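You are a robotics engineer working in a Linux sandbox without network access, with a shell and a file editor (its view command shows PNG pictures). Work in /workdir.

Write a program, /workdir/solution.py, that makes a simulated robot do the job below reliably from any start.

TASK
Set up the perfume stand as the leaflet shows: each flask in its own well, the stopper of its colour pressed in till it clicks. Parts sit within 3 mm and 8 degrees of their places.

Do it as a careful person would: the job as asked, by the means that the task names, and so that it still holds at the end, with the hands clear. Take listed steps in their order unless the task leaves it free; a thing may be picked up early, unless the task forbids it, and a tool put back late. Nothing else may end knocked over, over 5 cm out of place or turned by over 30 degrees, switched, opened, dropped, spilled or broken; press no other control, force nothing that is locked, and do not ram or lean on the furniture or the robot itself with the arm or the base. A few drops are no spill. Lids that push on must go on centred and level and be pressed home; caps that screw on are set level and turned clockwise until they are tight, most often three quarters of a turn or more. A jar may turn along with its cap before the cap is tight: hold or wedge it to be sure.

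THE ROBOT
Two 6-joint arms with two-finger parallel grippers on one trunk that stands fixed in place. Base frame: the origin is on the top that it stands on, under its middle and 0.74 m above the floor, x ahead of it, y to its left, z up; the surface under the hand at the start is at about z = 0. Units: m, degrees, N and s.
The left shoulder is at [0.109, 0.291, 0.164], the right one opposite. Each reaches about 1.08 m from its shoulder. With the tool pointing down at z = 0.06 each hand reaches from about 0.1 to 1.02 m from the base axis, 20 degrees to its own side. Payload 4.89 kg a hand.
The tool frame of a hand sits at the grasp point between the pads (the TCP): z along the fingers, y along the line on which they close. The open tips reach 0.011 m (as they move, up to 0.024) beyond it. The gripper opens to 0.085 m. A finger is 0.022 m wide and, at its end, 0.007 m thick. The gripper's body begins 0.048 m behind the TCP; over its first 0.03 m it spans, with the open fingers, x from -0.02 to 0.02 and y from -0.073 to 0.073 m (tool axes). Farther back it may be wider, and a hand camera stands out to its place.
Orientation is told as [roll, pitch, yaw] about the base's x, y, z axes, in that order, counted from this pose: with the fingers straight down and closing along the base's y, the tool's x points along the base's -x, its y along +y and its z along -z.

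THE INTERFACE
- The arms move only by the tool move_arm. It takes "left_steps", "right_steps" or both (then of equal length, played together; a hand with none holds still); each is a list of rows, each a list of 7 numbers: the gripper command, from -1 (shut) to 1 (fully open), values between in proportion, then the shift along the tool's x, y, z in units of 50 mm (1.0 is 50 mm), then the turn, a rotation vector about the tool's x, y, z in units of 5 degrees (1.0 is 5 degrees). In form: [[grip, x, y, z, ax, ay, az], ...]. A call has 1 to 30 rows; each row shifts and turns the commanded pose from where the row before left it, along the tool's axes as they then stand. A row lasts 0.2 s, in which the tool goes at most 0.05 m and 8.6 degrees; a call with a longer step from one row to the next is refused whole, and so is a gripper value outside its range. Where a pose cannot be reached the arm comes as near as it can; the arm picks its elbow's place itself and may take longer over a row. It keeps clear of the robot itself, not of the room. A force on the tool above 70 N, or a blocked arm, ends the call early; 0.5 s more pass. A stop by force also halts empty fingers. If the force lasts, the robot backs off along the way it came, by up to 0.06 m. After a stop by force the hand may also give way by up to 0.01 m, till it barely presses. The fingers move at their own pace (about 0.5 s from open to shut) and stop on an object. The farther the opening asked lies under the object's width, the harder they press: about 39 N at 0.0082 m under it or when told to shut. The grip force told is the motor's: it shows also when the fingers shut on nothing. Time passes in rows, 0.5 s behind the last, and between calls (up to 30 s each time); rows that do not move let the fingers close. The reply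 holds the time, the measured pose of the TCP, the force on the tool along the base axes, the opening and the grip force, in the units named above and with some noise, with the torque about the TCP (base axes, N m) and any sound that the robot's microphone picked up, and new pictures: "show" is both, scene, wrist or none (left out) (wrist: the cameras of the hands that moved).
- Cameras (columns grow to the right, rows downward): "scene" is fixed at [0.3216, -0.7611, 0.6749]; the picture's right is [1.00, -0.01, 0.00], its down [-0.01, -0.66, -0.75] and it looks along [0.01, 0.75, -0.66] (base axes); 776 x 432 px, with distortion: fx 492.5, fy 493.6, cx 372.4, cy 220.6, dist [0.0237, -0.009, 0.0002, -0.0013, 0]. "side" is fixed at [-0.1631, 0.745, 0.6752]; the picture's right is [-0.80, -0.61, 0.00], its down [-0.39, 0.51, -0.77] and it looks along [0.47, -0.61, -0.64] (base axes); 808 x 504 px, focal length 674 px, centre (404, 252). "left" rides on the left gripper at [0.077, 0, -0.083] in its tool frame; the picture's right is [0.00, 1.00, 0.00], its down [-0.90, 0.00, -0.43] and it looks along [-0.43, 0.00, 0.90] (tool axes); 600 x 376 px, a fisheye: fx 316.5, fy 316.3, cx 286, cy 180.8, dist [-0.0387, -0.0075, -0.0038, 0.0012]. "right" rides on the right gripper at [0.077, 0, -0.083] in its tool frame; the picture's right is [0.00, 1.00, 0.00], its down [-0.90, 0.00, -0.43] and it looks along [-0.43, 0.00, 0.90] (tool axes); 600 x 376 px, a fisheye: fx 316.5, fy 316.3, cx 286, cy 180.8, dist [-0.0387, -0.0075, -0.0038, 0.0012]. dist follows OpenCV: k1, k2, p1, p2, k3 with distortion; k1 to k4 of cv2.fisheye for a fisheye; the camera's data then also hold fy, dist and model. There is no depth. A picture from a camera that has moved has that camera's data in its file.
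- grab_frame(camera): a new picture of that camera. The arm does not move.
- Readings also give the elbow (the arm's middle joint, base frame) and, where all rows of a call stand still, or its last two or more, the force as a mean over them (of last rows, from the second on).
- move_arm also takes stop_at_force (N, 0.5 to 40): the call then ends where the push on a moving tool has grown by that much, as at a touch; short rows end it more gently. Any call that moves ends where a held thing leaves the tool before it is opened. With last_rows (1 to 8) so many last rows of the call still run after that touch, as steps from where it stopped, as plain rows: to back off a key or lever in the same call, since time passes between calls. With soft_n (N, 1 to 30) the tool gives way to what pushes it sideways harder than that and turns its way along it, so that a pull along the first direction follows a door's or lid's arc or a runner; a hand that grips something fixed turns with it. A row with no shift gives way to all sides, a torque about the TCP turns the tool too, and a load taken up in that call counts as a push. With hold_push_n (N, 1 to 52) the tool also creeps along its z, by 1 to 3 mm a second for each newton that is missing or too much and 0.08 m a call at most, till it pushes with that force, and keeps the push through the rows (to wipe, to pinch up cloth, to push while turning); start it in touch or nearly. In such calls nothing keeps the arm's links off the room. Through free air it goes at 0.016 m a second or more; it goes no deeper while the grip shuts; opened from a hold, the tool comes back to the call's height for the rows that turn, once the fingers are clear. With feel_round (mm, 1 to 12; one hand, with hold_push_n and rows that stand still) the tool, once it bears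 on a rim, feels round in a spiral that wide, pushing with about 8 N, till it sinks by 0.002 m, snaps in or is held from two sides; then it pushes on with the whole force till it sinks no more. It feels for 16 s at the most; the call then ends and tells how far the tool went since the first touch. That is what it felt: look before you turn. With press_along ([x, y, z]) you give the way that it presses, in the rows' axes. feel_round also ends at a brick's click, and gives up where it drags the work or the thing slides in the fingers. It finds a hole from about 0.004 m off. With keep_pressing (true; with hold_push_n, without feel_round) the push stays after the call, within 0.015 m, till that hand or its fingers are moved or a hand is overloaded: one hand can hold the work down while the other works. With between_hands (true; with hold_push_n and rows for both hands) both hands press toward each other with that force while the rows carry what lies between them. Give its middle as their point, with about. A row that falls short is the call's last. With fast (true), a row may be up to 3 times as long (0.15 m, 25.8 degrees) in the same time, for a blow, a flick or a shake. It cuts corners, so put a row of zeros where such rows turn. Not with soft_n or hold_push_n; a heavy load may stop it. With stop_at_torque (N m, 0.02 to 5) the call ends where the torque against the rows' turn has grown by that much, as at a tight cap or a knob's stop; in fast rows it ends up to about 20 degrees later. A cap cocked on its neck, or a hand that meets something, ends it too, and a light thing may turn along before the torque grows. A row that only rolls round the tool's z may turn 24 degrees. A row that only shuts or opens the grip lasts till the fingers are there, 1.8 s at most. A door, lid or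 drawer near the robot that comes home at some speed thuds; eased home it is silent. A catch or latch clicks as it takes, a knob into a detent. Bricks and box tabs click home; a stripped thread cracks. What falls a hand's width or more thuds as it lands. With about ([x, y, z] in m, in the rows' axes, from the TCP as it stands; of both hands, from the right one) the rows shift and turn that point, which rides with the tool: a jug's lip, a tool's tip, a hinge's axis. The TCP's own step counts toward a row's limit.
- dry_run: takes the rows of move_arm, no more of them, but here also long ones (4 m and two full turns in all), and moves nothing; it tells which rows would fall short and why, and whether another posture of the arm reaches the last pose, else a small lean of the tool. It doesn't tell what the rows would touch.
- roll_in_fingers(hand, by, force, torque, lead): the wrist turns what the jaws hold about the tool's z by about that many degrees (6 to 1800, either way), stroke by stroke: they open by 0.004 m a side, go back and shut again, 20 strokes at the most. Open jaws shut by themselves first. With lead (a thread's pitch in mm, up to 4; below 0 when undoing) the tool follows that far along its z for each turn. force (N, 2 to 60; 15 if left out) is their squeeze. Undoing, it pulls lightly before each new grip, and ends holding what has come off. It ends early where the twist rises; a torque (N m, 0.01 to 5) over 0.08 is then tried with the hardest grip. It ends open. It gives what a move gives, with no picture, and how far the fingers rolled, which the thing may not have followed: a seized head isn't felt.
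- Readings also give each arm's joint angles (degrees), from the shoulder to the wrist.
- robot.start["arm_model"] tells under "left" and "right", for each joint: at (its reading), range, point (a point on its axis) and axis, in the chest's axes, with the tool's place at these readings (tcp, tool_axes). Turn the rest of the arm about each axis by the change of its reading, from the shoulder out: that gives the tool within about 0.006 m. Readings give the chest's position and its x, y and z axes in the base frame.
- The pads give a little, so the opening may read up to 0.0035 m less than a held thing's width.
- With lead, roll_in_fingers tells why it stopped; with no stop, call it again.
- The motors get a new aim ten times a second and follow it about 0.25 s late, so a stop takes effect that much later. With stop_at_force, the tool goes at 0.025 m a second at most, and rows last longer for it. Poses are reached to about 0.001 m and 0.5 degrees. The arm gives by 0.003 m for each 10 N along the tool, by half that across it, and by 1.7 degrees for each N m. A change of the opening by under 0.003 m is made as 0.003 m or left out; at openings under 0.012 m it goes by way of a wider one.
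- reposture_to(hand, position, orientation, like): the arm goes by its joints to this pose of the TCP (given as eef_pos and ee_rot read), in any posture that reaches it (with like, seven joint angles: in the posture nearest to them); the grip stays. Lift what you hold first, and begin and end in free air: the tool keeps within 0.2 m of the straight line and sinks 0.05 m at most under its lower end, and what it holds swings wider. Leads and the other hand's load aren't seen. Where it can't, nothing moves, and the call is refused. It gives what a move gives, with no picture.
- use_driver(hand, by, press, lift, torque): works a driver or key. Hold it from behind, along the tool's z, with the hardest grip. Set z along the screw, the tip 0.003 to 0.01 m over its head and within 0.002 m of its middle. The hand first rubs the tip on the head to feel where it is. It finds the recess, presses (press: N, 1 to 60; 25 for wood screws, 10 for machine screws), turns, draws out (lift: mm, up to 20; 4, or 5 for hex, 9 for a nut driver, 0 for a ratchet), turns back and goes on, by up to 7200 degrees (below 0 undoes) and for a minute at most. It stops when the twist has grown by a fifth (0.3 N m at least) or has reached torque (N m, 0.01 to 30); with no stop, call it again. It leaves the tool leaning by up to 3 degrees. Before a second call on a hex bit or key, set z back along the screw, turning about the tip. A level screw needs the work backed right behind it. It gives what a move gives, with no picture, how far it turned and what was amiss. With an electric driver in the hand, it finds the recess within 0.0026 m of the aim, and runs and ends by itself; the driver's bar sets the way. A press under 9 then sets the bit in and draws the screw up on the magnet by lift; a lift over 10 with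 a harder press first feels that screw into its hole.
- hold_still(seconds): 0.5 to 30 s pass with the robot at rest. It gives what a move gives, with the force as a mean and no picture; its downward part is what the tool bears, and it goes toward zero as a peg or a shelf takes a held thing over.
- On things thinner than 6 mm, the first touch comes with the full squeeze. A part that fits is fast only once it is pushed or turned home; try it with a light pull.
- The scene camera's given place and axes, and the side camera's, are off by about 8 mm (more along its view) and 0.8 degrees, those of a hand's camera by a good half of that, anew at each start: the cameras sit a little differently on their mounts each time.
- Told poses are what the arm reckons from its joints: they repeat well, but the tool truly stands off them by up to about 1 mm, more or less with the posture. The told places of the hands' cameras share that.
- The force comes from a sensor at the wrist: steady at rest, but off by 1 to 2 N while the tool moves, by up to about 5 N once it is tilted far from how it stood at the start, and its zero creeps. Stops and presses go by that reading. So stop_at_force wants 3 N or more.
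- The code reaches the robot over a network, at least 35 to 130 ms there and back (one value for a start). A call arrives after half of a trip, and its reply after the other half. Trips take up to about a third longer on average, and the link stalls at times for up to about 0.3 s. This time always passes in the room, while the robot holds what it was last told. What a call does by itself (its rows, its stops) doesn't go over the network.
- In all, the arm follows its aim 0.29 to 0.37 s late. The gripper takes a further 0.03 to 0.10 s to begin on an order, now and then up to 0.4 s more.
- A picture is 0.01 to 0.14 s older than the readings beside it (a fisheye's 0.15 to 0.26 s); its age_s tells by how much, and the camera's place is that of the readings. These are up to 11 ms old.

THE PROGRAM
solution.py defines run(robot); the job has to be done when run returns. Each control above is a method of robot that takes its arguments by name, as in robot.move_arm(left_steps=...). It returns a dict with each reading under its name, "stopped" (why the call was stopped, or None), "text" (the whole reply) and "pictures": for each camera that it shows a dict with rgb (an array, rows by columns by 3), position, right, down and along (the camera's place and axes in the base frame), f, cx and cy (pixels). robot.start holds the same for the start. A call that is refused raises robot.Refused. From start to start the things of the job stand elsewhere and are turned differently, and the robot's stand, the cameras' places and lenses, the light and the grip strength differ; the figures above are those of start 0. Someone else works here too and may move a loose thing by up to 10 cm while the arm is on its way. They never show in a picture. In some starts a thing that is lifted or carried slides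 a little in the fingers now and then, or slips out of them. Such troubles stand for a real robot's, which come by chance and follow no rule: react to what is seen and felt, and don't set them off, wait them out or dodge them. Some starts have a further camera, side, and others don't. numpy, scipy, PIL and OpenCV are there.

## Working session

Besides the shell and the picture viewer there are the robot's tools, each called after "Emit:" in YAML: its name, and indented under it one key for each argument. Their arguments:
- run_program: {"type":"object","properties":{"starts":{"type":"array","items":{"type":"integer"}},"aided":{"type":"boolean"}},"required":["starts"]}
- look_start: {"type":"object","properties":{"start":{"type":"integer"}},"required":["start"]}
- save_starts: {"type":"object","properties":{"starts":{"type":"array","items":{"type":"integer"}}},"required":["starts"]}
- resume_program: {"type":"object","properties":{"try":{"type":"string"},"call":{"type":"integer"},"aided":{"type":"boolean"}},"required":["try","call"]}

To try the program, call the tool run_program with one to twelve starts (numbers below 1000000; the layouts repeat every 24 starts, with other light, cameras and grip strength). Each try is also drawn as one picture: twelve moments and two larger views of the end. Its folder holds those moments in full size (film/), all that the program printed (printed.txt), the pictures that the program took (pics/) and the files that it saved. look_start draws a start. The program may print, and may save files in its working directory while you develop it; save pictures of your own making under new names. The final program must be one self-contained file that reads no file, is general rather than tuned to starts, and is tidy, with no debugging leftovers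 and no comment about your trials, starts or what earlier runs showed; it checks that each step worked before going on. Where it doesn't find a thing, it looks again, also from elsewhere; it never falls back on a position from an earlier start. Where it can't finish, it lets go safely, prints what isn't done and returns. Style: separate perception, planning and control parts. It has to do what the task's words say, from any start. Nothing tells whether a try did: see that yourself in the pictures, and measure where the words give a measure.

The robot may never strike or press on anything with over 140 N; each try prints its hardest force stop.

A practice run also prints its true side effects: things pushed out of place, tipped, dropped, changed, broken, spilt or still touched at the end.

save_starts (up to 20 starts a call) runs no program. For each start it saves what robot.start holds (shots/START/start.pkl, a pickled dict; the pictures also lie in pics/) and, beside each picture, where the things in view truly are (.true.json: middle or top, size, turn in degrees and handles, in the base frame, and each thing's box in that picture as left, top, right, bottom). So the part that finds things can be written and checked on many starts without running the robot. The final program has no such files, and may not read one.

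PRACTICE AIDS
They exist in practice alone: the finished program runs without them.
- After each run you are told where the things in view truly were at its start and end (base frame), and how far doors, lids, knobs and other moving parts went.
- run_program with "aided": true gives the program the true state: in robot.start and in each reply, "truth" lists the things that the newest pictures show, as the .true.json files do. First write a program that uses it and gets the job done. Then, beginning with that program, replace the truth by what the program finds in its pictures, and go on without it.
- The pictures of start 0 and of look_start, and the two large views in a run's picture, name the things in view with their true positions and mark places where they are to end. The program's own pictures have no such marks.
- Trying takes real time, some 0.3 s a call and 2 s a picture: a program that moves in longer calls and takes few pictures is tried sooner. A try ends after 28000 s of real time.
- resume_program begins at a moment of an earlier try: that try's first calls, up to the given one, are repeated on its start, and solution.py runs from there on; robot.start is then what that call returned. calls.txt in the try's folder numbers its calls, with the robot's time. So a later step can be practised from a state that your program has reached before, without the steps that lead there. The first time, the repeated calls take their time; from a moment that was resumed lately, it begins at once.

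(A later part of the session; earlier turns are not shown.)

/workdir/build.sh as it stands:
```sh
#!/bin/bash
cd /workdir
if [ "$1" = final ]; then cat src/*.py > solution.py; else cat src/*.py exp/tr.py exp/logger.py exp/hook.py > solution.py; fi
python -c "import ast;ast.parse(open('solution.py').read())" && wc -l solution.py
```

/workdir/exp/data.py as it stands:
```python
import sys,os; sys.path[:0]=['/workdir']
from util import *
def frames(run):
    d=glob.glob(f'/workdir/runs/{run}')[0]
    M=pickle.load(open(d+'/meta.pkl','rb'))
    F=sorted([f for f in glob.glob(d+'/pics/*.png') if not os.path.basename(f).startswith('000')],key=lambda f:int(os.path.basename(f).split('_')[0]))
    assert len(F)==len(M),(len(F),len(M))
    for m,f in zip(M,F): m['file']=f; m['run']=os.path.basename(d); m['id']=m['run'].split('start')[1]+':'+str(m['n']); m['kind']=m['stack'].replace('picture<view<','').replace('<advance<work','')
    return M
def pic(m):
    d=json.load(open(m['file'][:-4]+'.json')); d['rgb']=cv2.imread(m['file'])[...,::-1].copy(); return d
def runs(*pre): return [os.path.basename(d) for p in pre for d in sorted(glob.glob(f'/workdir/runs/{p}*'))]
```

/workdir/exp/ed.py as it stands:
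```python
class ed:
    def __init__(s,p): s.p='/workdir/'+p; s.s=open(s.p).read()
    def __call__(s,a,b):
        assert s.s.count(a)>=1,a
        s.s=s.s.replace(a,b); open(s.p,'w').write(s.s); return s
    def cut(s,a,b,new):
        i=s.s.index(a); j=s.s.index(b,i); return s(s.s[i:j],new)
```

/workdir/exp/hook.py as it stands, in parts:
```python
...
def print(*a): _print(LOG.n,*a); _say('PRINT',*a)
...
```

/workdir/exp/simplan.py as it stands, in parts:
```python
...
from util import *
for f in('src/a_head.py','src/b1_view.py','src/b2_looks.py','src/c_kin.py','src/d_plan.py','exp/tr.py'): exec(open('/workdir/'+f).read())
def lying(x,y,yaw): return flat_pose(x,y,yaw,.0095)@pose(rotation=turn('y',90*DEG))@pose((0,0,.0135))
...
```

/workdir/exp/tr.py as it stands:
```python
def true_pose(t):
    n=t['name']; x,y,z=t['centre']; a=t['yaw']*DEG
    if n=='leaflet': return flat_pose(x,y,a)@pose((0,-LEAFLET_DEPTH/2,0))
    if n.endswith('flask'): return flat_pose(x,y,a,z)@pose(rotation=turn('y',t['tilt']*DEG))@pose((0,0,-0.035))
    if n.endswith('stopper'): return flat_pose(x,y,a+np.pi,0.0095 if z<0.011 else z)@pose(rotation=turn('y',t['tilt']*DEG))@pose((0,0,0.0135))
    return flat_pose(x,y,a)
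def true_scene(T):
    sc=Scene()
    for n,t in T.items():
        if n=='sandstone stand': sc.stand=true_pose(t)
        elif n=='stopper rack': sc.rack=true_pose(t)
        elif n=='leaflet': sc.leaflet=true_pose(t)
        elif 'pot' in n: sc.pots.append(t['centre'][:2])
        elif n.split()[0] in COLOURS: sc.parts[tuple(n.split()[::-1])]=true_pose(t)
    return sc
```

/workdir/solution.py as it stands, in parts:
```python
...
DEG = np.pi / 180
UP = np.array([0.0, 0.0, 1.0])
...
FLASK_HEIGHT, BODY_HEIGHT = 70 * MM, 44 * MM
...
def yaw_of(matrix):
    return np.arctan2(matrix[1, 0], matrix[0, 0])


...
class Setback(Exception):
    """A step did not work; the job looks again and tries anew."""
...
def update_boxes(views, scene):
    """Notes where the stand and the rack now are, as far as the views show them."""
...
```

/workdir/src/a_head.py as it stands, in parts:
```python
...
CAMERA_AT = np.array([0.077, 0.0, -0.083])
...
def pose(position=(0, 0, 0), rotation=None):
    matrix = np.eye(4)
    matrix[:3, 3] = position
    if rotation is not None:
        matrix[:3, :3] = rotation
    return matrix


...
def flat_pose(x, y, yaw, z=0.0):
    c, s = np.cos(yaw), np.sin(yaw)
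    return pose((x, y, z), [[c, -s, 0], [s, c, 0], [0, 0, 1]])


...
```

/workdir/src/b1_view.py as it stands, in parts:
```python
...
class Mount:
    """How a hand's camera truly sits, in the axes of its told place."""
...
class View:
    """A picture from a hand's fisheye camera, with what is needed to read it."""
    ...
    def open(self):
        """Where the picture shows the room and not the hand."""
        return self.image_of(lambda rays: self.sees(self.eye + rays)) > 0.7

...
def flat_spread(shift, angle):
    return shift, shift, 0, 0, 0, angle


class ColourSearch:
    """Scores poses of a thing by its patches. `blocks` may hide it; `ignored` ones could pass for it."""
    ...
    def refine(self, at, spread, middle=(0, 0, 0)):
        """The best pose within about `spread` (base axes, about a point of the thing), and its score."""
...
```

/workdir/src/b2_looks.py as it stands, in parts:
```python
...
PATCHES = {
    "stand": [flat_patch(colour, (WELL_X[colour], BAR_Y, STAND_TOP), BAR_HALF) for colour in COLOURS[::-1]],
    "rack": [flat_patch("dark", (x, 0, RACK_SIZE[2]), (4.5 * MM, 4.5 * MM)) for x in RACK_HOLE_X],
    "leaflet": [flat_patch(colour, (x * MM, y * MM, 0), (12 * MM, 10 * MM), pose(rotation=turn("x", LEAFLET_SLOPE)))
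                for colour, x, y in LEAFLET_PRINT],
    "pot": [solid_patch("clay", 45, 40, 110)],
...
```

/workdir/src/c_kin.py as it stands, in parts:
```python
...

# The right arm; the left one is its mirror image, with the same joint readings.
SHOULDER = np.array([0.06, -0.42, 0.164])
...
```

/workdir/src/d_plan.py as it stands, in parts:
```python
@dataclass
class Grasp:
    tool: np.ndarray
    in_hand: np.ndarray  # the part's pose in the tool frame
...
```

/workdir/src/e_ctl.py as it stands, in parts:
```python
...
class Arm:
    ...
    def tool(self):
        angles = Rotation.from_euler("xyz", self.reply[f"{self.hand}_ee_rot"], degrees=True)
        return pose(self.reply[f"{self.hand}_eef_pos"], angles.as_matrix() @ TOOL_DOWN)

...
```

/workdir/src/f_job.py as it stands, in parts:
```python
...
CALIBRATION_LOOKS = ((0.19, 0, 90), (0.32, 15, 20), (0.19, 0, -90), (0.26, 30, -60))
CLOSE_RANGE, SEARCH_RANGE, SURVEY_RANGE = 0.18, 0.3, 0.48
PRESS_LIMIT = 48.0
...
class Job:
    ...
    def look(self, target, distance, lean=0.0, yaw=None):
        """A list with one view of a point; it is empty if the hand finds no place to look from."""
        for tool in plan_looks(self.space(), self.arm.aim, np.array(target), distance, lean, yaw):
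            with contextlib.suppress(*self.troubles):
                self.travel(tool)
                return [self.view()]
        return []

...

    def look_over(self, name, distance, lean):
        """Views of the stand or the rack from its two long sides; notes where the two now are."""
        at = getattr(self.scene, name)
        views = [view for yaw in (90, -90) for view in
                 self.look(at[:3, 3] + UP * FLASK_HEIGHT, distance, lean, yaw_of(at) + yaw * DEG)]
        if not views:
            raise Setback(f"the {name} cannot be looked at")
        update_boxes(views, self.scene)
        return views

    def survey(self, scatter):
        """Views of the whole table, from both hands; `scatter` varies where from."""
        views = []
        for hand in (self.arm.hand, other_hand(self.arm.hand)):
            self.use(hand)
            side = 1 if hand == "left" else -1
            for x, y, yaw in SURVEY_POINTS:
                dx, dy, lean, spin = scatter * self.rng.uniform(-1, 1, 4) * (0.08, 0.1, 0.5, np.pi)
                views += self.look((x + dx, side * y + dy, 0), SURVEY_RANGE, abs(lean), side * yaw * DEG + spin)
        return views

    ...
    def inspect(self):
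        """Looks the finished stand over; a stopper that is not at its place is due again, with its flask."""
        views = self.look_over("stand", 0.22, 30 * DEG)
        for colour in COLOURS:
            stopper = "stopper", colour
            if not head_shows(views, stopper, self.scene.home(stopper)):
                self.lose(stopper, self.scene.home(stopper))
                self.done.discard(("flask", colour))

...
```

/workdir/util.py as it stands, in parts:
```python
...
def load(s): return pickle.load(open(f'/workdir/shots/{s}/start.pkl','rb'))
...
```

View /workdir/v/a.png

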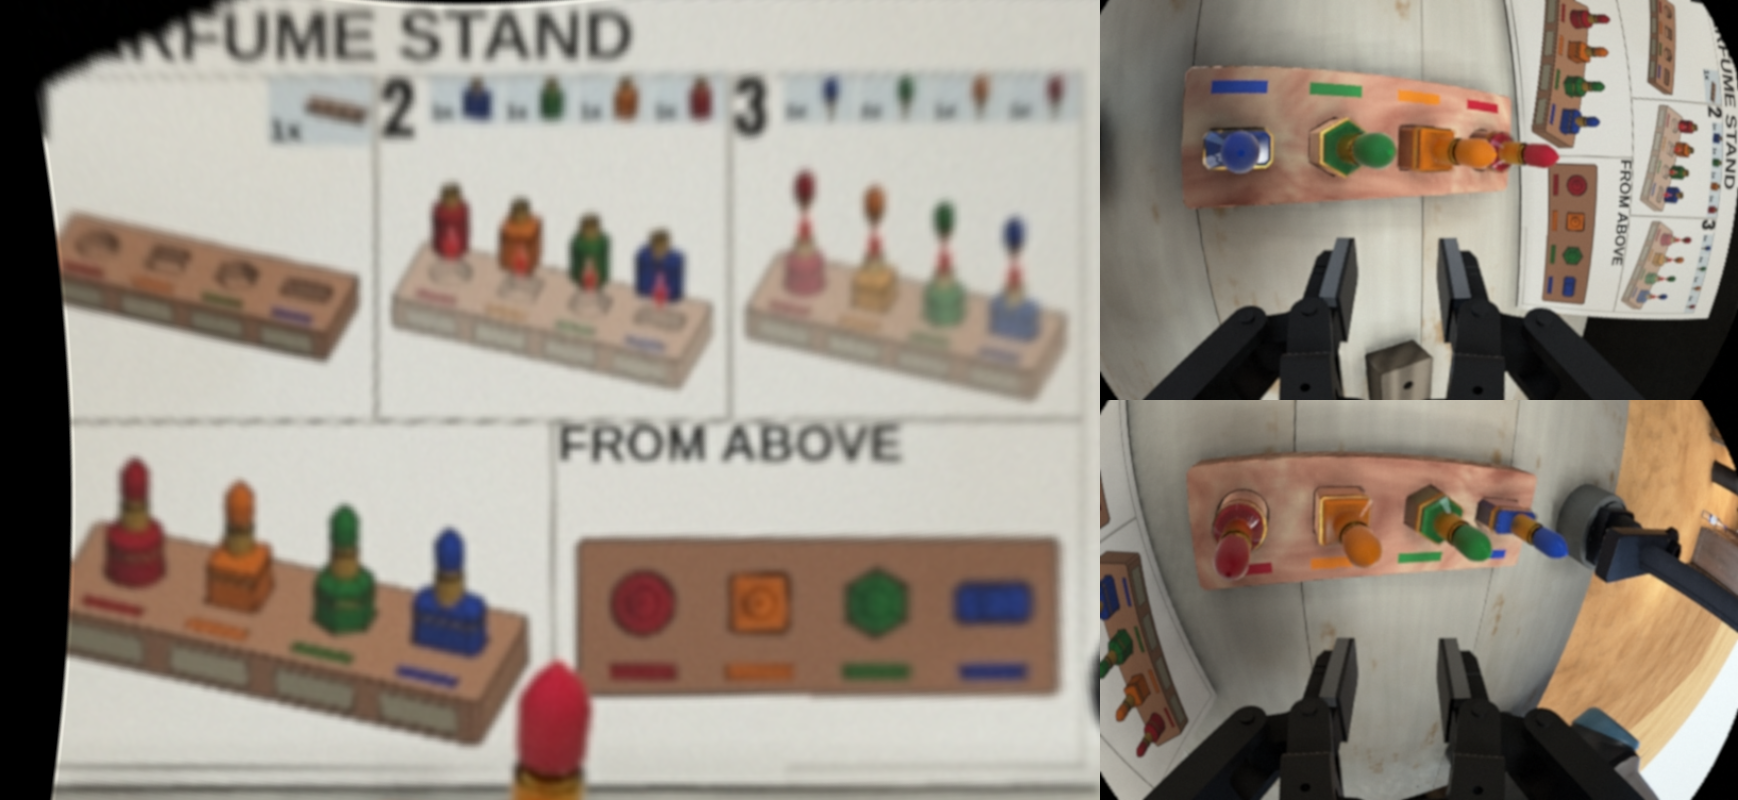

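```bash
cd /workdir && cat > /tmp/e.py <<'E'
import sys; sys.path.insert(0,'exp')
from ed import ed
e=ed('src/f_job.py')
e.cut('    def look_over(','    def survey(','')
e('''        views = self.look_over("stand", 0.22, 30 * DEG)
''','''        stand, views = self.scene.stand, []
        for distance, lean, yaw in INSPECTION_LOOKS:
            views += self.look(stand[:3, 3] + UP * FLASK_HEIGHT, distance, lean * DEG, yaw_of(stand) + yaw * DEG)
        if not views:
            raise Setback("the stand cannot be looked over")
        update_boxes(views, self.scene)
''')
e('''CLOSE_RANGE, SEARCH_RANGE''','''INSPECTION_LOOKS = ((0.22, 30, 90), (0.22, 30, -90))
CLOSE_RANGE, SEARCH_RANGE''')
e=ed('src/d_plan.py')
e('''@dataclass
class Grasp:
''','''# ---- choosing grasps, places and looks

@dataclass
class Grasp:
    """Where the tool takes a part, how wide the part is there, and how far the fingers open for it."""
''')
e=ed('src/c_kin.py')
e('''# The right arm; the left''','''# ---- the arms and the room that they have

# The right arm; the left''')
E
python /tmp/e.py; ./build.sh final; grep -n -i -E "start [0-9]|trial|debug|truth|open\(|pickle|earlier|todo" solution.py; grep -n "#" solution.py | grep -v "====" ; awk 'length>120' solution.py; python -c "
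import solution; print(solution.run)"; grep -n "look_over" solution.py; cp solution.py bak/final1.py
```

```text
1960 solution.py
349:    def open(self):
526:def fit_outline(views, outline, at, spread, blocks=(), pivot=None, trials=1500):
537:    for scale in (1.0, 0.35) if trials else ():
538:        tries = scale * rng.uniform(-1, 1, (trials, 6)) * (np.arange(trials) > 0)[:, None]
539:        support = np.zeros(trials)
700:        at, quality = fit_outline([view], bar_outline, at, [0.01] * 3 + [0.03] * 3, trials=0)
751:    fits = [fit_outline(views, bar_outline, start, flat_spread(5 * MM, DEG), blocks, pivot, trials)
752:            for start in (at, by_colour) for trials in (0, 700)]
19:# THE THINGS AND SOME GEOMETRY
29:# Stand: origin under its middle, x along the row of wells, a colour bar before each well.
40:# Leaflet: origin at the middle of its lower edge, leaning back toward its +y.
43:# Flask: origin under its foot, z up through the neck.
49:# Stopper: origin in the middle of its head's barrel, z from the wand toward the head's point.
52:# Hand, in the tool frame.
260:# PERCEPTION
263:# Per colour: hue and its spread in degrees, and the saturation from which it counts.
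402:# ---- finding a thing by its colours
479:# ---- measuring a thing by its outline: short pieces (N, 2, 3) of the edges that an eye in its frame sees
557:# ---- how the things look
559:# Profiles from foot to top in mm: height, radius, share of the flask's own section, drawn as an edge.
565:# A flask's section as faces: bearing in degrees and distance in mm; each has its like opposite.
570:# The flasks in the leaflet's two lower drawings, in mm on the sheet.
659:# ---- finding and following the things
878:# PLANNING
881:# ---- the arms and the room that they have
883:# The right arm; the left one is its mirror image, with the same joint readings.
1108:# ---- choosing grasps, places and looks
1114:    in_hand: np.ndarray  # the part's pose in the tool frame
1140:UPRIGHT_TILTS = ((0, 1), (20, 1), (20, -1), (35, 1), (35, -1))  # degrees, side of the camera
1141:BODY_GRIPS = (25, 6)  # mm along it
1142:STEM_GRIPS = ((-28, 9.2, 90), (-41, 3.2, 90), (-47, 3.2, 90),  # mm along it, mm wide, degrees
1144:END_GRIPS = ((0, 0), (0, 5), (0, 7.5), (20, 0), (40, 0), (55, 0))  # degrees, mm aside; either way
1422:# CONTROL
1531:# THE JOB
1536:# Points on the left hand's side of the table, each with the hand's turn in degrees.
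1538:# Views of the stand: distance, then lean and turn in degrees.
1562:    # ---- getting about
1595:    # ---- looking
1718:    # ---- taking and setting down
1856:    # ---- the order of things
<function run at 0x7f995b494040>
```

```bash
cd /workdir && sed -i 's/\btrials\b/samples/g; s/def open(self)/def uncovered(self)/; s/self\.open\b/self.uncovered/g' src/b*.py && ./build.sh final && grep -n -E "\.open\b|uncovered|samples" solution.py; awk 'length>120' solution.py; cp solution.py bak/final1.py; df -h . | tail -1
```

```text
1960 solution.py
349:    def uncovered(self):
360:        return self.image_of(depth) * self.uncovered
366:        logs = np.log(rgb[::4, ::4][self.uncovered[::4, ::4]] + 1)
375:        vivid = np.clip((saturation * value - 8) / 10, 0, 1) * self.uncovered
382:        maps["dark"] = np.clip((0.55 - (value + 8) / (around + 8)) / 0.15, 0, 1) * self.uncovered
526:def fit_outline(views, outline, at, spread, blocks=(), pivot=None, samples=1500):
537:    for scale in (1.0, 0.35) if samples else ():
538:        tries = scale * rng.uniform(-1, 1, (samples, 6)) * (np.arange(samples) > 0)[:, None]
539:        support = np.zeros(samples)
700:        at, quality = fit_outline([view], bar_outline, at, [0.01] * 3 + [0.03] * 3, samples=0)
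751:    fits = [fit_outline(views, bar_outline, start, flat_spread(5 * MM, DEG), blocks, pivot, samples)
752:            for start in (at, by_colour) for samples in (0, 700)]
/dev/vda        252G  4.0G   78G   5% /
```

Emit:
run_program:
  starts: [120,121,122,123,124,125,126,127]

```text
start 120: the program ran to its end; ended at 714 s after 447 calls; force stops 0; side effects: none; picture: runs/024_start120/film.png
truly, at the start (base frame, m): sandstone stand middle [0.15, 0.177, 0.018], turned -12.0 degrees; red flask middle [0.246, 0.369, 0.035], turned 27.0 degrees; orange flask middle [0.375, -0.017, 0.035], turned -93.0 degrees; green flask middle [0.19, 0.46, 0.035], turned -76.0 degrees; blue flask middle [0.302, 0.313, 0.035], turned -178.0 degrees; red stopper middle [0.294, -0.092, 0.01], turned 135.0 degrees; orange stopper middle [0.329, 0.055, 0.01], turned -42.0 degrees; green stopper middle [0.214, -0.375, 0.01], turned -36.0 degrees; blue stopper middle [0.425, -0.095, 0.01], turned 15.0 degrees; leaflet middle [0.558, 0.027, 0.133], turned -91.0 degrees; clay pot middle [0.61, 0.59, 0.046], turned -90.0 degrees
truly, at the end (base frame, m): sandstone stand middle [0.149, 0.177, 0.018], turned -12.0 degrees; red flask middle [0.047, 0.206, 0.054], turned 27.0 degrees; orange flask middle [0.116, 0.192, 0.054], turned -102.0 degrees; green flask middle [0.185, 0.178, 0.054], turned -72.0 degrees; blue flask middle [0.254, 0.164, 0.054], turned 169.0 degrees; red stopper middle [0.047, 0.206, 0.09], turned -150.0 degrees; orange stopper middle [0.116, 0.192, 0.09], turned -52.0 degrees; green stopper middle [0.185, 0.178, 0.09], turned -84.0 degrees; blue stopper middle [0.254, 0.164, 0.09], turned -105.0 degrees
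The perfume stand is set up.

start 121: the program ran to its end; ended at 960 s after 636 calls; force stops 0; side effects: none; picture: runs/024_start121/film.png
truly, at the start (base frame, m): sandstone stand middle [0.332, 0.007, 0.018], turned -92.0 degrees; red flask middle [0.261, 0.236, 0.035], turned 110.0 degrees; orange flask middle [0.172, 0.025, 0.035], turned 33.0 degrees; green flask middle [0.226, 0.108, 0.035], turned -76.0 degrees; blue flask middle [0.082, 0.111, 0.035], turned 144.0 degrees; red stopper middle [0.233, -0.407, 0.01], turned 123.0 degrees; orange stopper middle [0.435, -0.138, 0.01], turned 23.0 degrees; green stopper middle [0.245, -0.147, 0.01], turned 103.0 degrees; blue stopper middle [0.411, -0.03, 0.01], turned -42.0 degrees; leaflet middle [0.59, -0.009, 0.133], turned -88.0 degrees; stopper rack middle [0.3, -0.33, 0.02], turned -90.0 degrees; clay pot middle [0.66, 0.49, 0.046], turned -90.0 degrees
truly, at the end (base frame, m): sandstone stand middle [0.332, 0.007, 0.018], turned -92.0 degrees; red flask middle [0.344, 0.112, 0.054], turned 91.0 degrees; orange flask middle [0.342, 0.042, 0.054], turned 88.0 degrees; green flask middle [0.339, -0.029, 0.054], turned 148.0 degrees; blue flask middle [0.336, -0.099, 0.054], turned 87.0 degrees; red stopper middle [0.344, 0.112, 0.09], turned -158.0 degrees; orange stopper middle [0.342, 0.042, 0.09], turned -154.0 degrees; green stopper middle [0.339, -0.029, 0.09], turned 166.0 degrees; blue stopper middle [0.336, -0.099, 0.09], turned 134.0 degrees
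Setback: the left arm stopped in row 4 (left hand): the held thing left the tool.
Setback: the left arm stopped in row 5 (left hand): the held thing left the tool.
The perfume stand is set up.

start 122: the program ran to its end; ended at 619 s after 418 calls; force stops 0; side effects: none; picture: runs/024_start122/film.png
truly, at the start (base frame, m): sandstone stand middle [0.322, -0.002, 0.018], turned -69.0 degrees; red flask middle [0.433, 0.35, 0.035], turned 170.0 degrees; orange flask middle [0.14, 0.294, 0.035], turned -38.0 degrees; green flask middle [0.168, 0.122, 0.035], turned -116.0 degrees; blue flask middle [0.127, 0.241, 0.035], turned -7.0 degrees; red stopper middle [0.248, -0.208, 0.01], turned -75.0 degrees; orange stopper middle [0.349, -0.481, 0.01], turned -144.0 degrees; green stopper middle [0.38, -0.348, 0.01], turned -106.0 degrees; blue stopper middle [0.39, -0.259, 0.01], turned 70.0 degrees; leaflet middle [0.595, 0.051, 0.133], turned -83.0 degrees; clay pot middle [0.64, -0.55, 0.046], turned -90.0 degrees; stopper rack middle [0.3, -0.33, 0.02], turned -90.0 degrees
truly, at the end (base frame, m): sandstone stand middle [0.32, -0.002, 0.018], turned -68.0 degrees; red flask middle [0.289, 0.099, 0.054], turned 120.0 degrees; orange flask middle [0.314, 0.034, 0.054], turned -68.0 degrees; green flask middle [0.341, -0.031, 0.054], turned -128.0 degrees; blue flask middle [0.367, -0.096, 0.054], turned -68.0 degrees; red stopper middle [0.289, 0.099, 0.09], turned -147.0 degrees; orange stopper middle [0.314, 0.034, 0.09], turned -36.0 degrees; green stopper middle [0.341, -0.031, 0.09], turned -58.0 degrees; blue stopper middle [0.367, -0.096, 0.09], turned -48.0 degrees
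The perfume stand is set up.

start 123: the program ran to its end; ended at 915 s after 566 calls; force stops 0; side effects: none; picture: runs/024_start123/film.png
truly, at the start (base frame, m): sandstone stand middle [0.306, 0.107, 0.018], turned -91.0 degrees; red flask middle [0.259, 0.45, 0.035], turned -4.0 degrees; orange flask middle [0.416, 0.154, 0.035], turned -124.0 degrees; green flask middle [0.212, 0.302, 0.035], turned -40.0 degrees; blue flask middle [0.141, 0.082, 0.035], turned -59.0 degrees; red stopper middle [0.444, 0.039, 0.01], turned 59.0 degrees; orange stopper middle [0.206, -0.329, 0.01], turned -120.0 degrees; green stopper middle [0.314, -0.184, 0.01], turned 171.0 degrees; blue stopper middle [0.262, -0.179, 0.009], turned -47.0 degrees; leaflet middle [0.582, 0.103, 0.133], turned -88.0 degrees; clay pot middle [0.64, -0.45, 0.046], turned -90.0 degrees
truly, at the end (base frame, m): sandstone stand middle [0.306, 0.107, 0.018], turned -91.0 degrees; red flask middle [0.316, 0.212, 0.054], turned -8.0 degrees; orange flask middle [0.315, 0.142, 0.054], turned -91.0 degrees; green flask middle [0.314, 0.073, 0.054], turned -31.0 degrees; blue flask middle [0.312, 0.003, 0.054], turned 89.0 degrees; red stopper middle [0.316, 0.212, 0.09], turned -144.0 degrees; orange stopper middle [0.315, 0.142, 0.09], turned -140.0 degrees; green stopper middle [0.314, 0.073, 0.09], turned -72.0 degrees; blue stopper middle [0.312, 0.003, 0.09], turned -126.0 degrees
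Setback: the left arm stopped in row 8 (left hand): the held thing left the tool.
Setback: the green stopper is no longer where it was.
The perfume stand is set up.

start 124: the program ran to its end; ended at 719 s after 477 calls; force stops 0; side effects: none; picture: runs/024_start124/film.png
truly, at the start (base frame, m): sandstone stand middle [0.306, 0.157, 0.018], turned -97.0 degrees; red flask middle [0.26, 0.389, 0.035], turned 70.0 degrees; orange flask middle [0.097, 0.058, 0.035], turned -166.0 degrees; green flask middle [0.399, 0.492, 0.035], turned -160.0 degrees; blue flask middle [0.163, 0.101, 0.035], turned 108.0 degrees; red stopper middle [0.231, -0.285, 0.01], turned -97.0 degrees; orange stopper middle [0.236, -0.047, 0.01], turned -145.0 degrees; green stopper middle [0.411, -0.098, 0.01], turned -84.0 degrees; blue stopper middle [0.141, -0.264, 0.01], turned -75.0 degrees; leaflet middle [0.592, 0.027, 0.133], turned -89.0 degrees; clay pot middle [0.64, -0.45, 0.046], turned -90.0 degrees; clay pot middle [0.66, 0.59, 0.046], turned -90.0 degrees
truly, at the end (base frame, m): sandstone stand middle [0.306, 0.157, 0.018], turned -97.0 degrees; red flask middle [0.326, 0.26, 0.054], turned 85.0 degrees; orange flask middle [0.318, 0.191, 0.054], turned -97.0 degrees; green flask middle [0.31, 0.121, 0.054], turned 143.0 degrees; blue flask middle [0.302, 0.051, 0.054], turned 84.0 degrees; red stopper middle [0.326, 0.26, 0.09], turned -154.0 degrees; orange stopper middle [0.318, 0.191, 0.09], turned -34.0 degrees; green stopper middle [0.31, 0.121, 0.09], turned -29.0 degrees; blue stopper middle [0.302, 0.051, 0.09], turned -105.0 degrees
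The perfume stand is set up.

start 125: the program ran to its end; ended at 637 s after 430 calls; force stops 0; side effects: none; picture: runs/024_start125/film.png
truly, at the start (base frame, m): sandstone stand middle [0.3, 0.02, 0.018], turned -90.0 degrees; red flask middle [0.281, 0.25, 0.035], turned -53.0 degrees; orange flask middle [0.4, 0.282, 0.035], turned -56.0 degrees; green flask middle [0.428, 0.461, 0.035], turned -69.0 degrees; blue flask middle [0.206, -0.005, 0.035], turned -35.0 degrees; red stopper middle [0.192, -0.275, 0.01], turned -34.0 degrees; orange stopper middle [0.228, -0.086, 0.01], turned 91.0 degrees; green stopper middle [0.213, -0.193, 0.01], turned -17.0 degrees; blue stopper middle [0.401, 0.032, 0.01], turned -1.0 degrees; leaflet middle [0.601, 0.071, 0.133], turned -80.0 degrees; clay pot middle [0.66, 0.54, 0.046], turned -90.0 degrees; stopper rack middle [0.3, -0.28, 0.02], turned -90.0 degrees; clay pot middle [0.64, -0.5, 0.046], turned -90.0 degrees
truly, at the end (base frame, m): sandstone stand middle [0.312, -0.008, 0.018], turned -90.0 degrees; red flask middle [0.32, 0.097, 0.054], turned -77.0 degrees; orange flask middle [0.32, 0.026, 0.054], turned -90.0 degrees; green flask middle [0.32, -0.043, 0.054], turned -150.0 degrees; blue flask middle [0.321, -0.113, 0.054], turned -90.0 degrees; red stopper middle [0.32, 0.097, 0.09], turned 44.0 degrees; orange stopper middle [0.32, 0.026, 0.09], turned 158.0 degrees; green stopper middle [0.32, -0.043, 0.09], turned 31.0 degrees; blue stopper middle [0.321, -0.113, 0.09], turned -159.0 degrees
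The perfume stand is set up.

start 126: the program ran to its end; ended at 727 s after 489 calls; force stops 0; side effects: none; picture: runs/024_start126/film.png
truly, at the start (base frame, m): sandstone stand middle [0.279, 0.071, 0.018], turned -169.0 degrees; red flask middle [0.171, 0.312, 0.035], turned 4.0 degrees; orange flask middle [0.387, 0.219, 0.035], turned -109.0 degrees; green flask middle [0.246, 0.318, 0.035], turned 57.0 degrees; blue flask middle [0.223, 0.187, 0.035], turned 162.0 degrees; red stopper middle [0.359, -0.081, 0.01], turned -80.0 degrees; orange stopper middle [0.199, -0.26, 0.01], turned 94.0 degrees; green stopper middle [0.399, -0.077, 0.01], turned -99.0 degrees; blue stopper middle [0.373, -0.168, 0.01], turned -40.0 degrees; clay pot middle [0.66, 0.59, 0.046], turned -90.0 degrees; leaflet middle [0.616, 0.066, 0.133], turned -85.0 degrees; clay pot middle [0.64, -0.45, 0.046], turned -90.0 degrees; stopper rack middle [0.22, -0.181, 0.02], turned -71.0 degrees
truly, at the end (base frame, m): sandstone stand middle [0.279, 0.071, 0.018], turned -169.0 degrees; red flask middle [0.384, 0.083, 0.054], turned -34.0 degrees; orange flask middle [0.315, 0.07, 0.054], turned -170.0 degrees; green flask middle [0.246, 0.057, 0.054], turned 72.0 degrees; blue flask middle [0.177, 0.044, 0.054], turned -169.0 degrees; red stopper middle [0.384, 0.083, 0.09], turned -111.0 degrees; orange stopper middle [0.315, 0.07, 0.09], turned -141.0 degrees; green stopper middle [0.246, 0.057, 0.09], turned 123.0 degrees; blue stopper middle [0.177, 0.044, 0.09], turned 148.0 degrees
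Setback: the blue stopper is no longer where it was.
The perfume stand is set up.

start 127: the program ran to its end; ended at 889 s after 548 calls; force stops 0; side effects: none; picture: runs/024_start127/film.png
truly, at the start (base frame, m): sandstone stand middle [0.125, 0.079, 0.018], turned 90.0 degrees; red flask middle [0.205, 0.274, 0.035], turned -64.0 degrees; orange flask middle [0.302, 0.399, 0.035], turned -25.0 degrees; green flask middle [0.339, 0.488, 0.035], turned -168.0 degrees; blue flask middle [0.396, 0.336, 0.035], turned -132.0 degrees; red stopper middle [0.404, -0.044, 0.01], turned 52.0 degrees; orange stopper middle [0.401, -0.182, 0.01], turned -110.0 degrees; green stopper middle [0.364, -0.158, 0.01], turned -67.0 degrees; blue stopper middle [0.228, -0.359, 0.01], turned 62.0 degrees; leaflet middle [0.572, 0.006, 0.133], turned -84.0 degrees; clay pot middle [0.66, 0.59, 0.046], turned -90.0 degrees; stopper rack middle [0.3, -0.23, 0.02], turned -90.0 degrees; clay pot middle [0.64, -0.45, 0.046], turned -90.0 degrees
truly, at the end (base frame, m): sandstone stand middle [0.125, 0.079, 0.018], turned 90.0 degrees; red flask middle [0.117, -0.026, 0.054], turned -81.0 degrees; orange flask middle [0.117, 0.044, 0.054], turned -90.0 degrees; green flask middle [0.117, 0.114, 0.054], turned 90.0 degrees; blue flask middle [0.117, 0.184, 0.054], turned 89.0 degrees; red stopper middle [0.117, -0.026, 0.09], turned -20.0 degrees; orange stopper middle [0.117, 0.044, 0.09], turned -10.0 degrees; green stopper middle [0.117, 0.114, 0.09], turned -24.0 degrees; blue stopper middle [0.117, 0.184, 0.09], turned -125.0 degrees
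Setback: the orange stopper is no longer where it was.
Setback: the right arm stopped in row 5 (right hand): the held thing left the tool.
The perfume stand is set up.
```

```bash
cd /workdir && export OMP_NUM_THREADS=1 && ls runs/024_start125 runs/024_start125/pics | head -20; head -5 runs/024_start125/calls.txt; cat > /tmp/t6.py <<'E'
exec(open('/workdir/exp/dev.py').read())
d='/workdir/runs/024_start125'
F=sorted([f for f in glob.glob(d+'/pics/*.png') if not os.path.basename(f).startswith('000')],key=lambda f:int(os.path.basename(f).split('_')[0]))
C=[l.split() for l in open(d+'/calls.txt') if 'grab_frame' in l]
A,B=flat_pose(.3,.02,-90*DEG),flat_pose(.312,-.008,-90*DEG)
ax=np.stack([[0,1,0],[-.9,0,-.43],[-.43,0,.9]],1); cam=pose(CAMERA_AT,Rotation.from_matrix(ax).as_matrix())
for f,c in list(zip(F,C))[:45]:
    p=pic({'file':f}); told=pose(p['position'],Rotation.from_matrix(np.stack([p['right'],p['down'],p['along']],1)).as_matrix()); tool=told@np.linalg.inv(cam)
    v=View(p,Mount(),tool,.03); S=ColourSearch([v],PATCHES['stand'])
    print(os.path.basename(f),c[:2],tool[:3,3].round(3).tolist(),[round(float(S.refine(a,flat_spread(.006,.02))[1]),2) for a in (A,B)])
E
python /tmp/t6.py
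```

```text
runs/024_start125:
calls.txt
film
film.png
pics
printed.txt
solution.py

runs/024_start125/pics:
000_left.json
000_left.png
000_right.json
000_right.png
000_scene.json
000_scene.png
000_side.json
000_side.png
011_left.json
011_left.png
017_left.json
1 1.4 s move_arm
2 2.8 s move_arm
3 4.3 s move_arm
4 5.7 s move_arm
5 10.1 s move_arm
011_left.png ['9', '16.1'] [0.501, 0.492, 0.38] [0.0, 0.0]
017_left.png ['13', '22.0'] [0.472, 0.359, 0.38] [0.75, 0.27]
021_left.png ['17', '26.9'] [0.493, 0.059, 0.38] [0.78, 0.31]
026_left.png ['21', '31.3'] [0.252, 0.039, 0.38] [0.83, 0.32]
031_left.png ['25', '36.0'] [0.292, 0.32, 0.379] [0.8, 0.26]
039_right.png ['31', '49.2'] [0.5, -0.494, 0.379] [0.0, 0.0]
044_right.png ['35', '55.0'] [0.475, -0.36, 0.379] [0.73, 0.0]
049_right.png ['39', '59.9'] [0.494, -0.061, 0.378] [0.18, 0.0]
054_right.png ['43', '64.3'] [0.254, -0.04, 0.379] [0.8, 0.0]
058_right.png ['47', '69.0'] [0.295, -0.32, 0.379] [0.78, 0.0]
063_right.png ['51', '76.0'] [0.356, 0.019, 0.125] [0.7, 0.0]
067_right.png ['54', '80.0'] [0.369, 0.013, 0.251] [0.77, 0.01]
073_right.png ['59', '91.1'] [0.248, 0.018, 0.124] [0.71, 0.13]
078_right.png ['63', '95.5'] [0.2, 0.046, 0.166] [0.78, 0.0]
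086_left.png ['69', '110.8'] [0.352, 0.019, 0.126] [0.8, 0.35]
091_left.png ['73', '115.9'] [0.324, 0.032, 0.26] [0.83, 0.0]
096_left.png ['77', '122.8'] [0.247, 0.02, 0.126] [0.81, 0.0]
100_left.png ['81', '127.2'] [0.315, 0.055, 0.199] [0.83, 0.0]
105_left.png ['85', '158.3'] [0.16, -0.025, 0.108] [0.33, 0.0]
111_left.png ['90', '167.8'] [0.205, -0.006, 0.11] [0.3, 0.0]
114_left.png ['93', '171.6'] [0.205, -0.005, 0.075] [0.01, 0.02]
121_left.png ['99', '177.5'] [0.206, -0.005, 0.11] [0.01, 0.04]
125_left.png ['103', '182.7'] [0.306, -0.085, 0.129] [0.0, 0.35]
130_left.png ['107', '186.5'] [0.319, -0.113, 0.13] [0.0, 0.16]
140_left.png ['116', '199.2'] [0.347, -0.159, 0.127] [0.0, 0.15]
144_left.png ['120', '206.5'] [0.447, 0.257, 0.108] [0.0, 0.05]
150_left.png ['125', '213.4'] [0.401, 0.282, 0.111] [0.0, 0.0]
153_left.png ['128', '217.1'] [0.401, 0.281, 0.075] [0.0, 0.0]
159_left.png ['133', '222.0'] [0.401, 0.281, 0.111] [0.0, 0.0]
163_left.png ['137', '227.8'] [0.321, 0.026, 0.129] [0.0, 0.81]
173_left.png ['146', '240.9'] [0.366, 0.053, 0.127] [0.0, 0.38]
178_left.png ['150', '247.5'] [0.473, 0.483, 0.107] [0.0, 0.0]
183_left.png ['155', '253.5'] [0.427, 0.461, 0.11] [0.0, 0.0]
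186_left.png ['158', '257.3'] [0.427, 0.461, 0.075] [0.0, 0.0]
193_left.png ['164', '263.2'] [0.427, 0.461, 0.11] [0.0, 0.0]
197_left.png ['168', '271.8'] [0.32, -0.041, 0.129] [0.0, 0.16]
202_left.png ['172', '275.4'] [0.319, -0.042, 0.135] [0.0, 0.16]
211_left.png ['180', '288.5'] [0.275, -0.069, 0.127] [0.21, 0.64]
214_left.png ['183', '293.7'] [0.28, 0.196, 0.107] [0.0, 0.0]
219_left.png ['188', '299.3'] [0.281, 0.25, 0.11] [0.0, 0.0]
222_left.png ['191', '303.0'] [0.281, 0.251, 0.075] [0.0, 0.0]
229_left.png ['197', '309.1'] [0.28, 0.25, 0.11] [0.0, 0.0]
233_left.png ['201', '313.7'] [0.319, 0.098, 0.129] [0.02, 0.05]
243_left.png ['210', '327.7'] [0.274, 0.072, 0.127] [0.06, 0.12]
247_left.png ['214', '333.5'] [0.139, -0.242, 0.09] [0.04, 0.05]
```

```bash
cd /workdir && python - <<'E'
import cv2,numpy as np
ims=[cv2.putText(cv2.imread(f'runs/024_start125/pics/{n}_left.png'),n,(5,20),0,.7,(0,255,255),2) for n in ('105','111','114','121','125','130')]
cv2.imwrite('v/a.png',np.vstack([np.hstack(ims[:3]),np.hstack(ims[3:])]))
E
sed -n 85,110p runs/024_start125/calls.txt | tr '\n' ';'; for r in runs/01[4-9]* runs/02[0-2]*; do python - $r <<'E'
import sys,pickle,numpy as np,os
r=sys.argv[1]
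if os.path.exists(r+'/meta.pkl'):
    try: M=pickle.load(open(r+'/meta.pkl','rb'))
    except Exception: sys.exit()
    S=[(m['n'],m['stack'][13:50],m['T']['sandstone stand']) for m in M if 'sandstone stand' in m['T']]
    for (n0,k0,a),(n,k,b) in zip(S,S[1:]):
        d=np.subtract(b['centre'],a['centre'])
        if np.linalg.norm(d)>.004: print(r,n0,k0,n,k,d.round(3),b['yaw']-a['yaw'])
E
done
```

```text
85 158.3 s grab_frame;86 160.4 s move_arm;87 165.8 s move_arm;88 166.8 s move_arm;89 167.7 s move_arm;90 167.8 s grab_frame;91 170.6 s move_arm;92 171.6 s move_arm;93 171.6 s grab_frame;94 172.9 s move_arm;95 173.9 s move_arm;96 175.5 s move_arm;97 176.4 s move_arm;98 177.4 s move_arm;99 177.5 s grab_frame;100 180.7 s move_arm;101 181.7 s move_arm;102 182.7 s move_arm;103 182.7 s grab_frame;104 184.5 s move_arm;105 185.5 s move_arm;106 186.4 s move_arm;107 186.5 s grab_frame;108 187.9 s move_arm;109 191.5 s move_arm;110 192.7 s move_arm;
```

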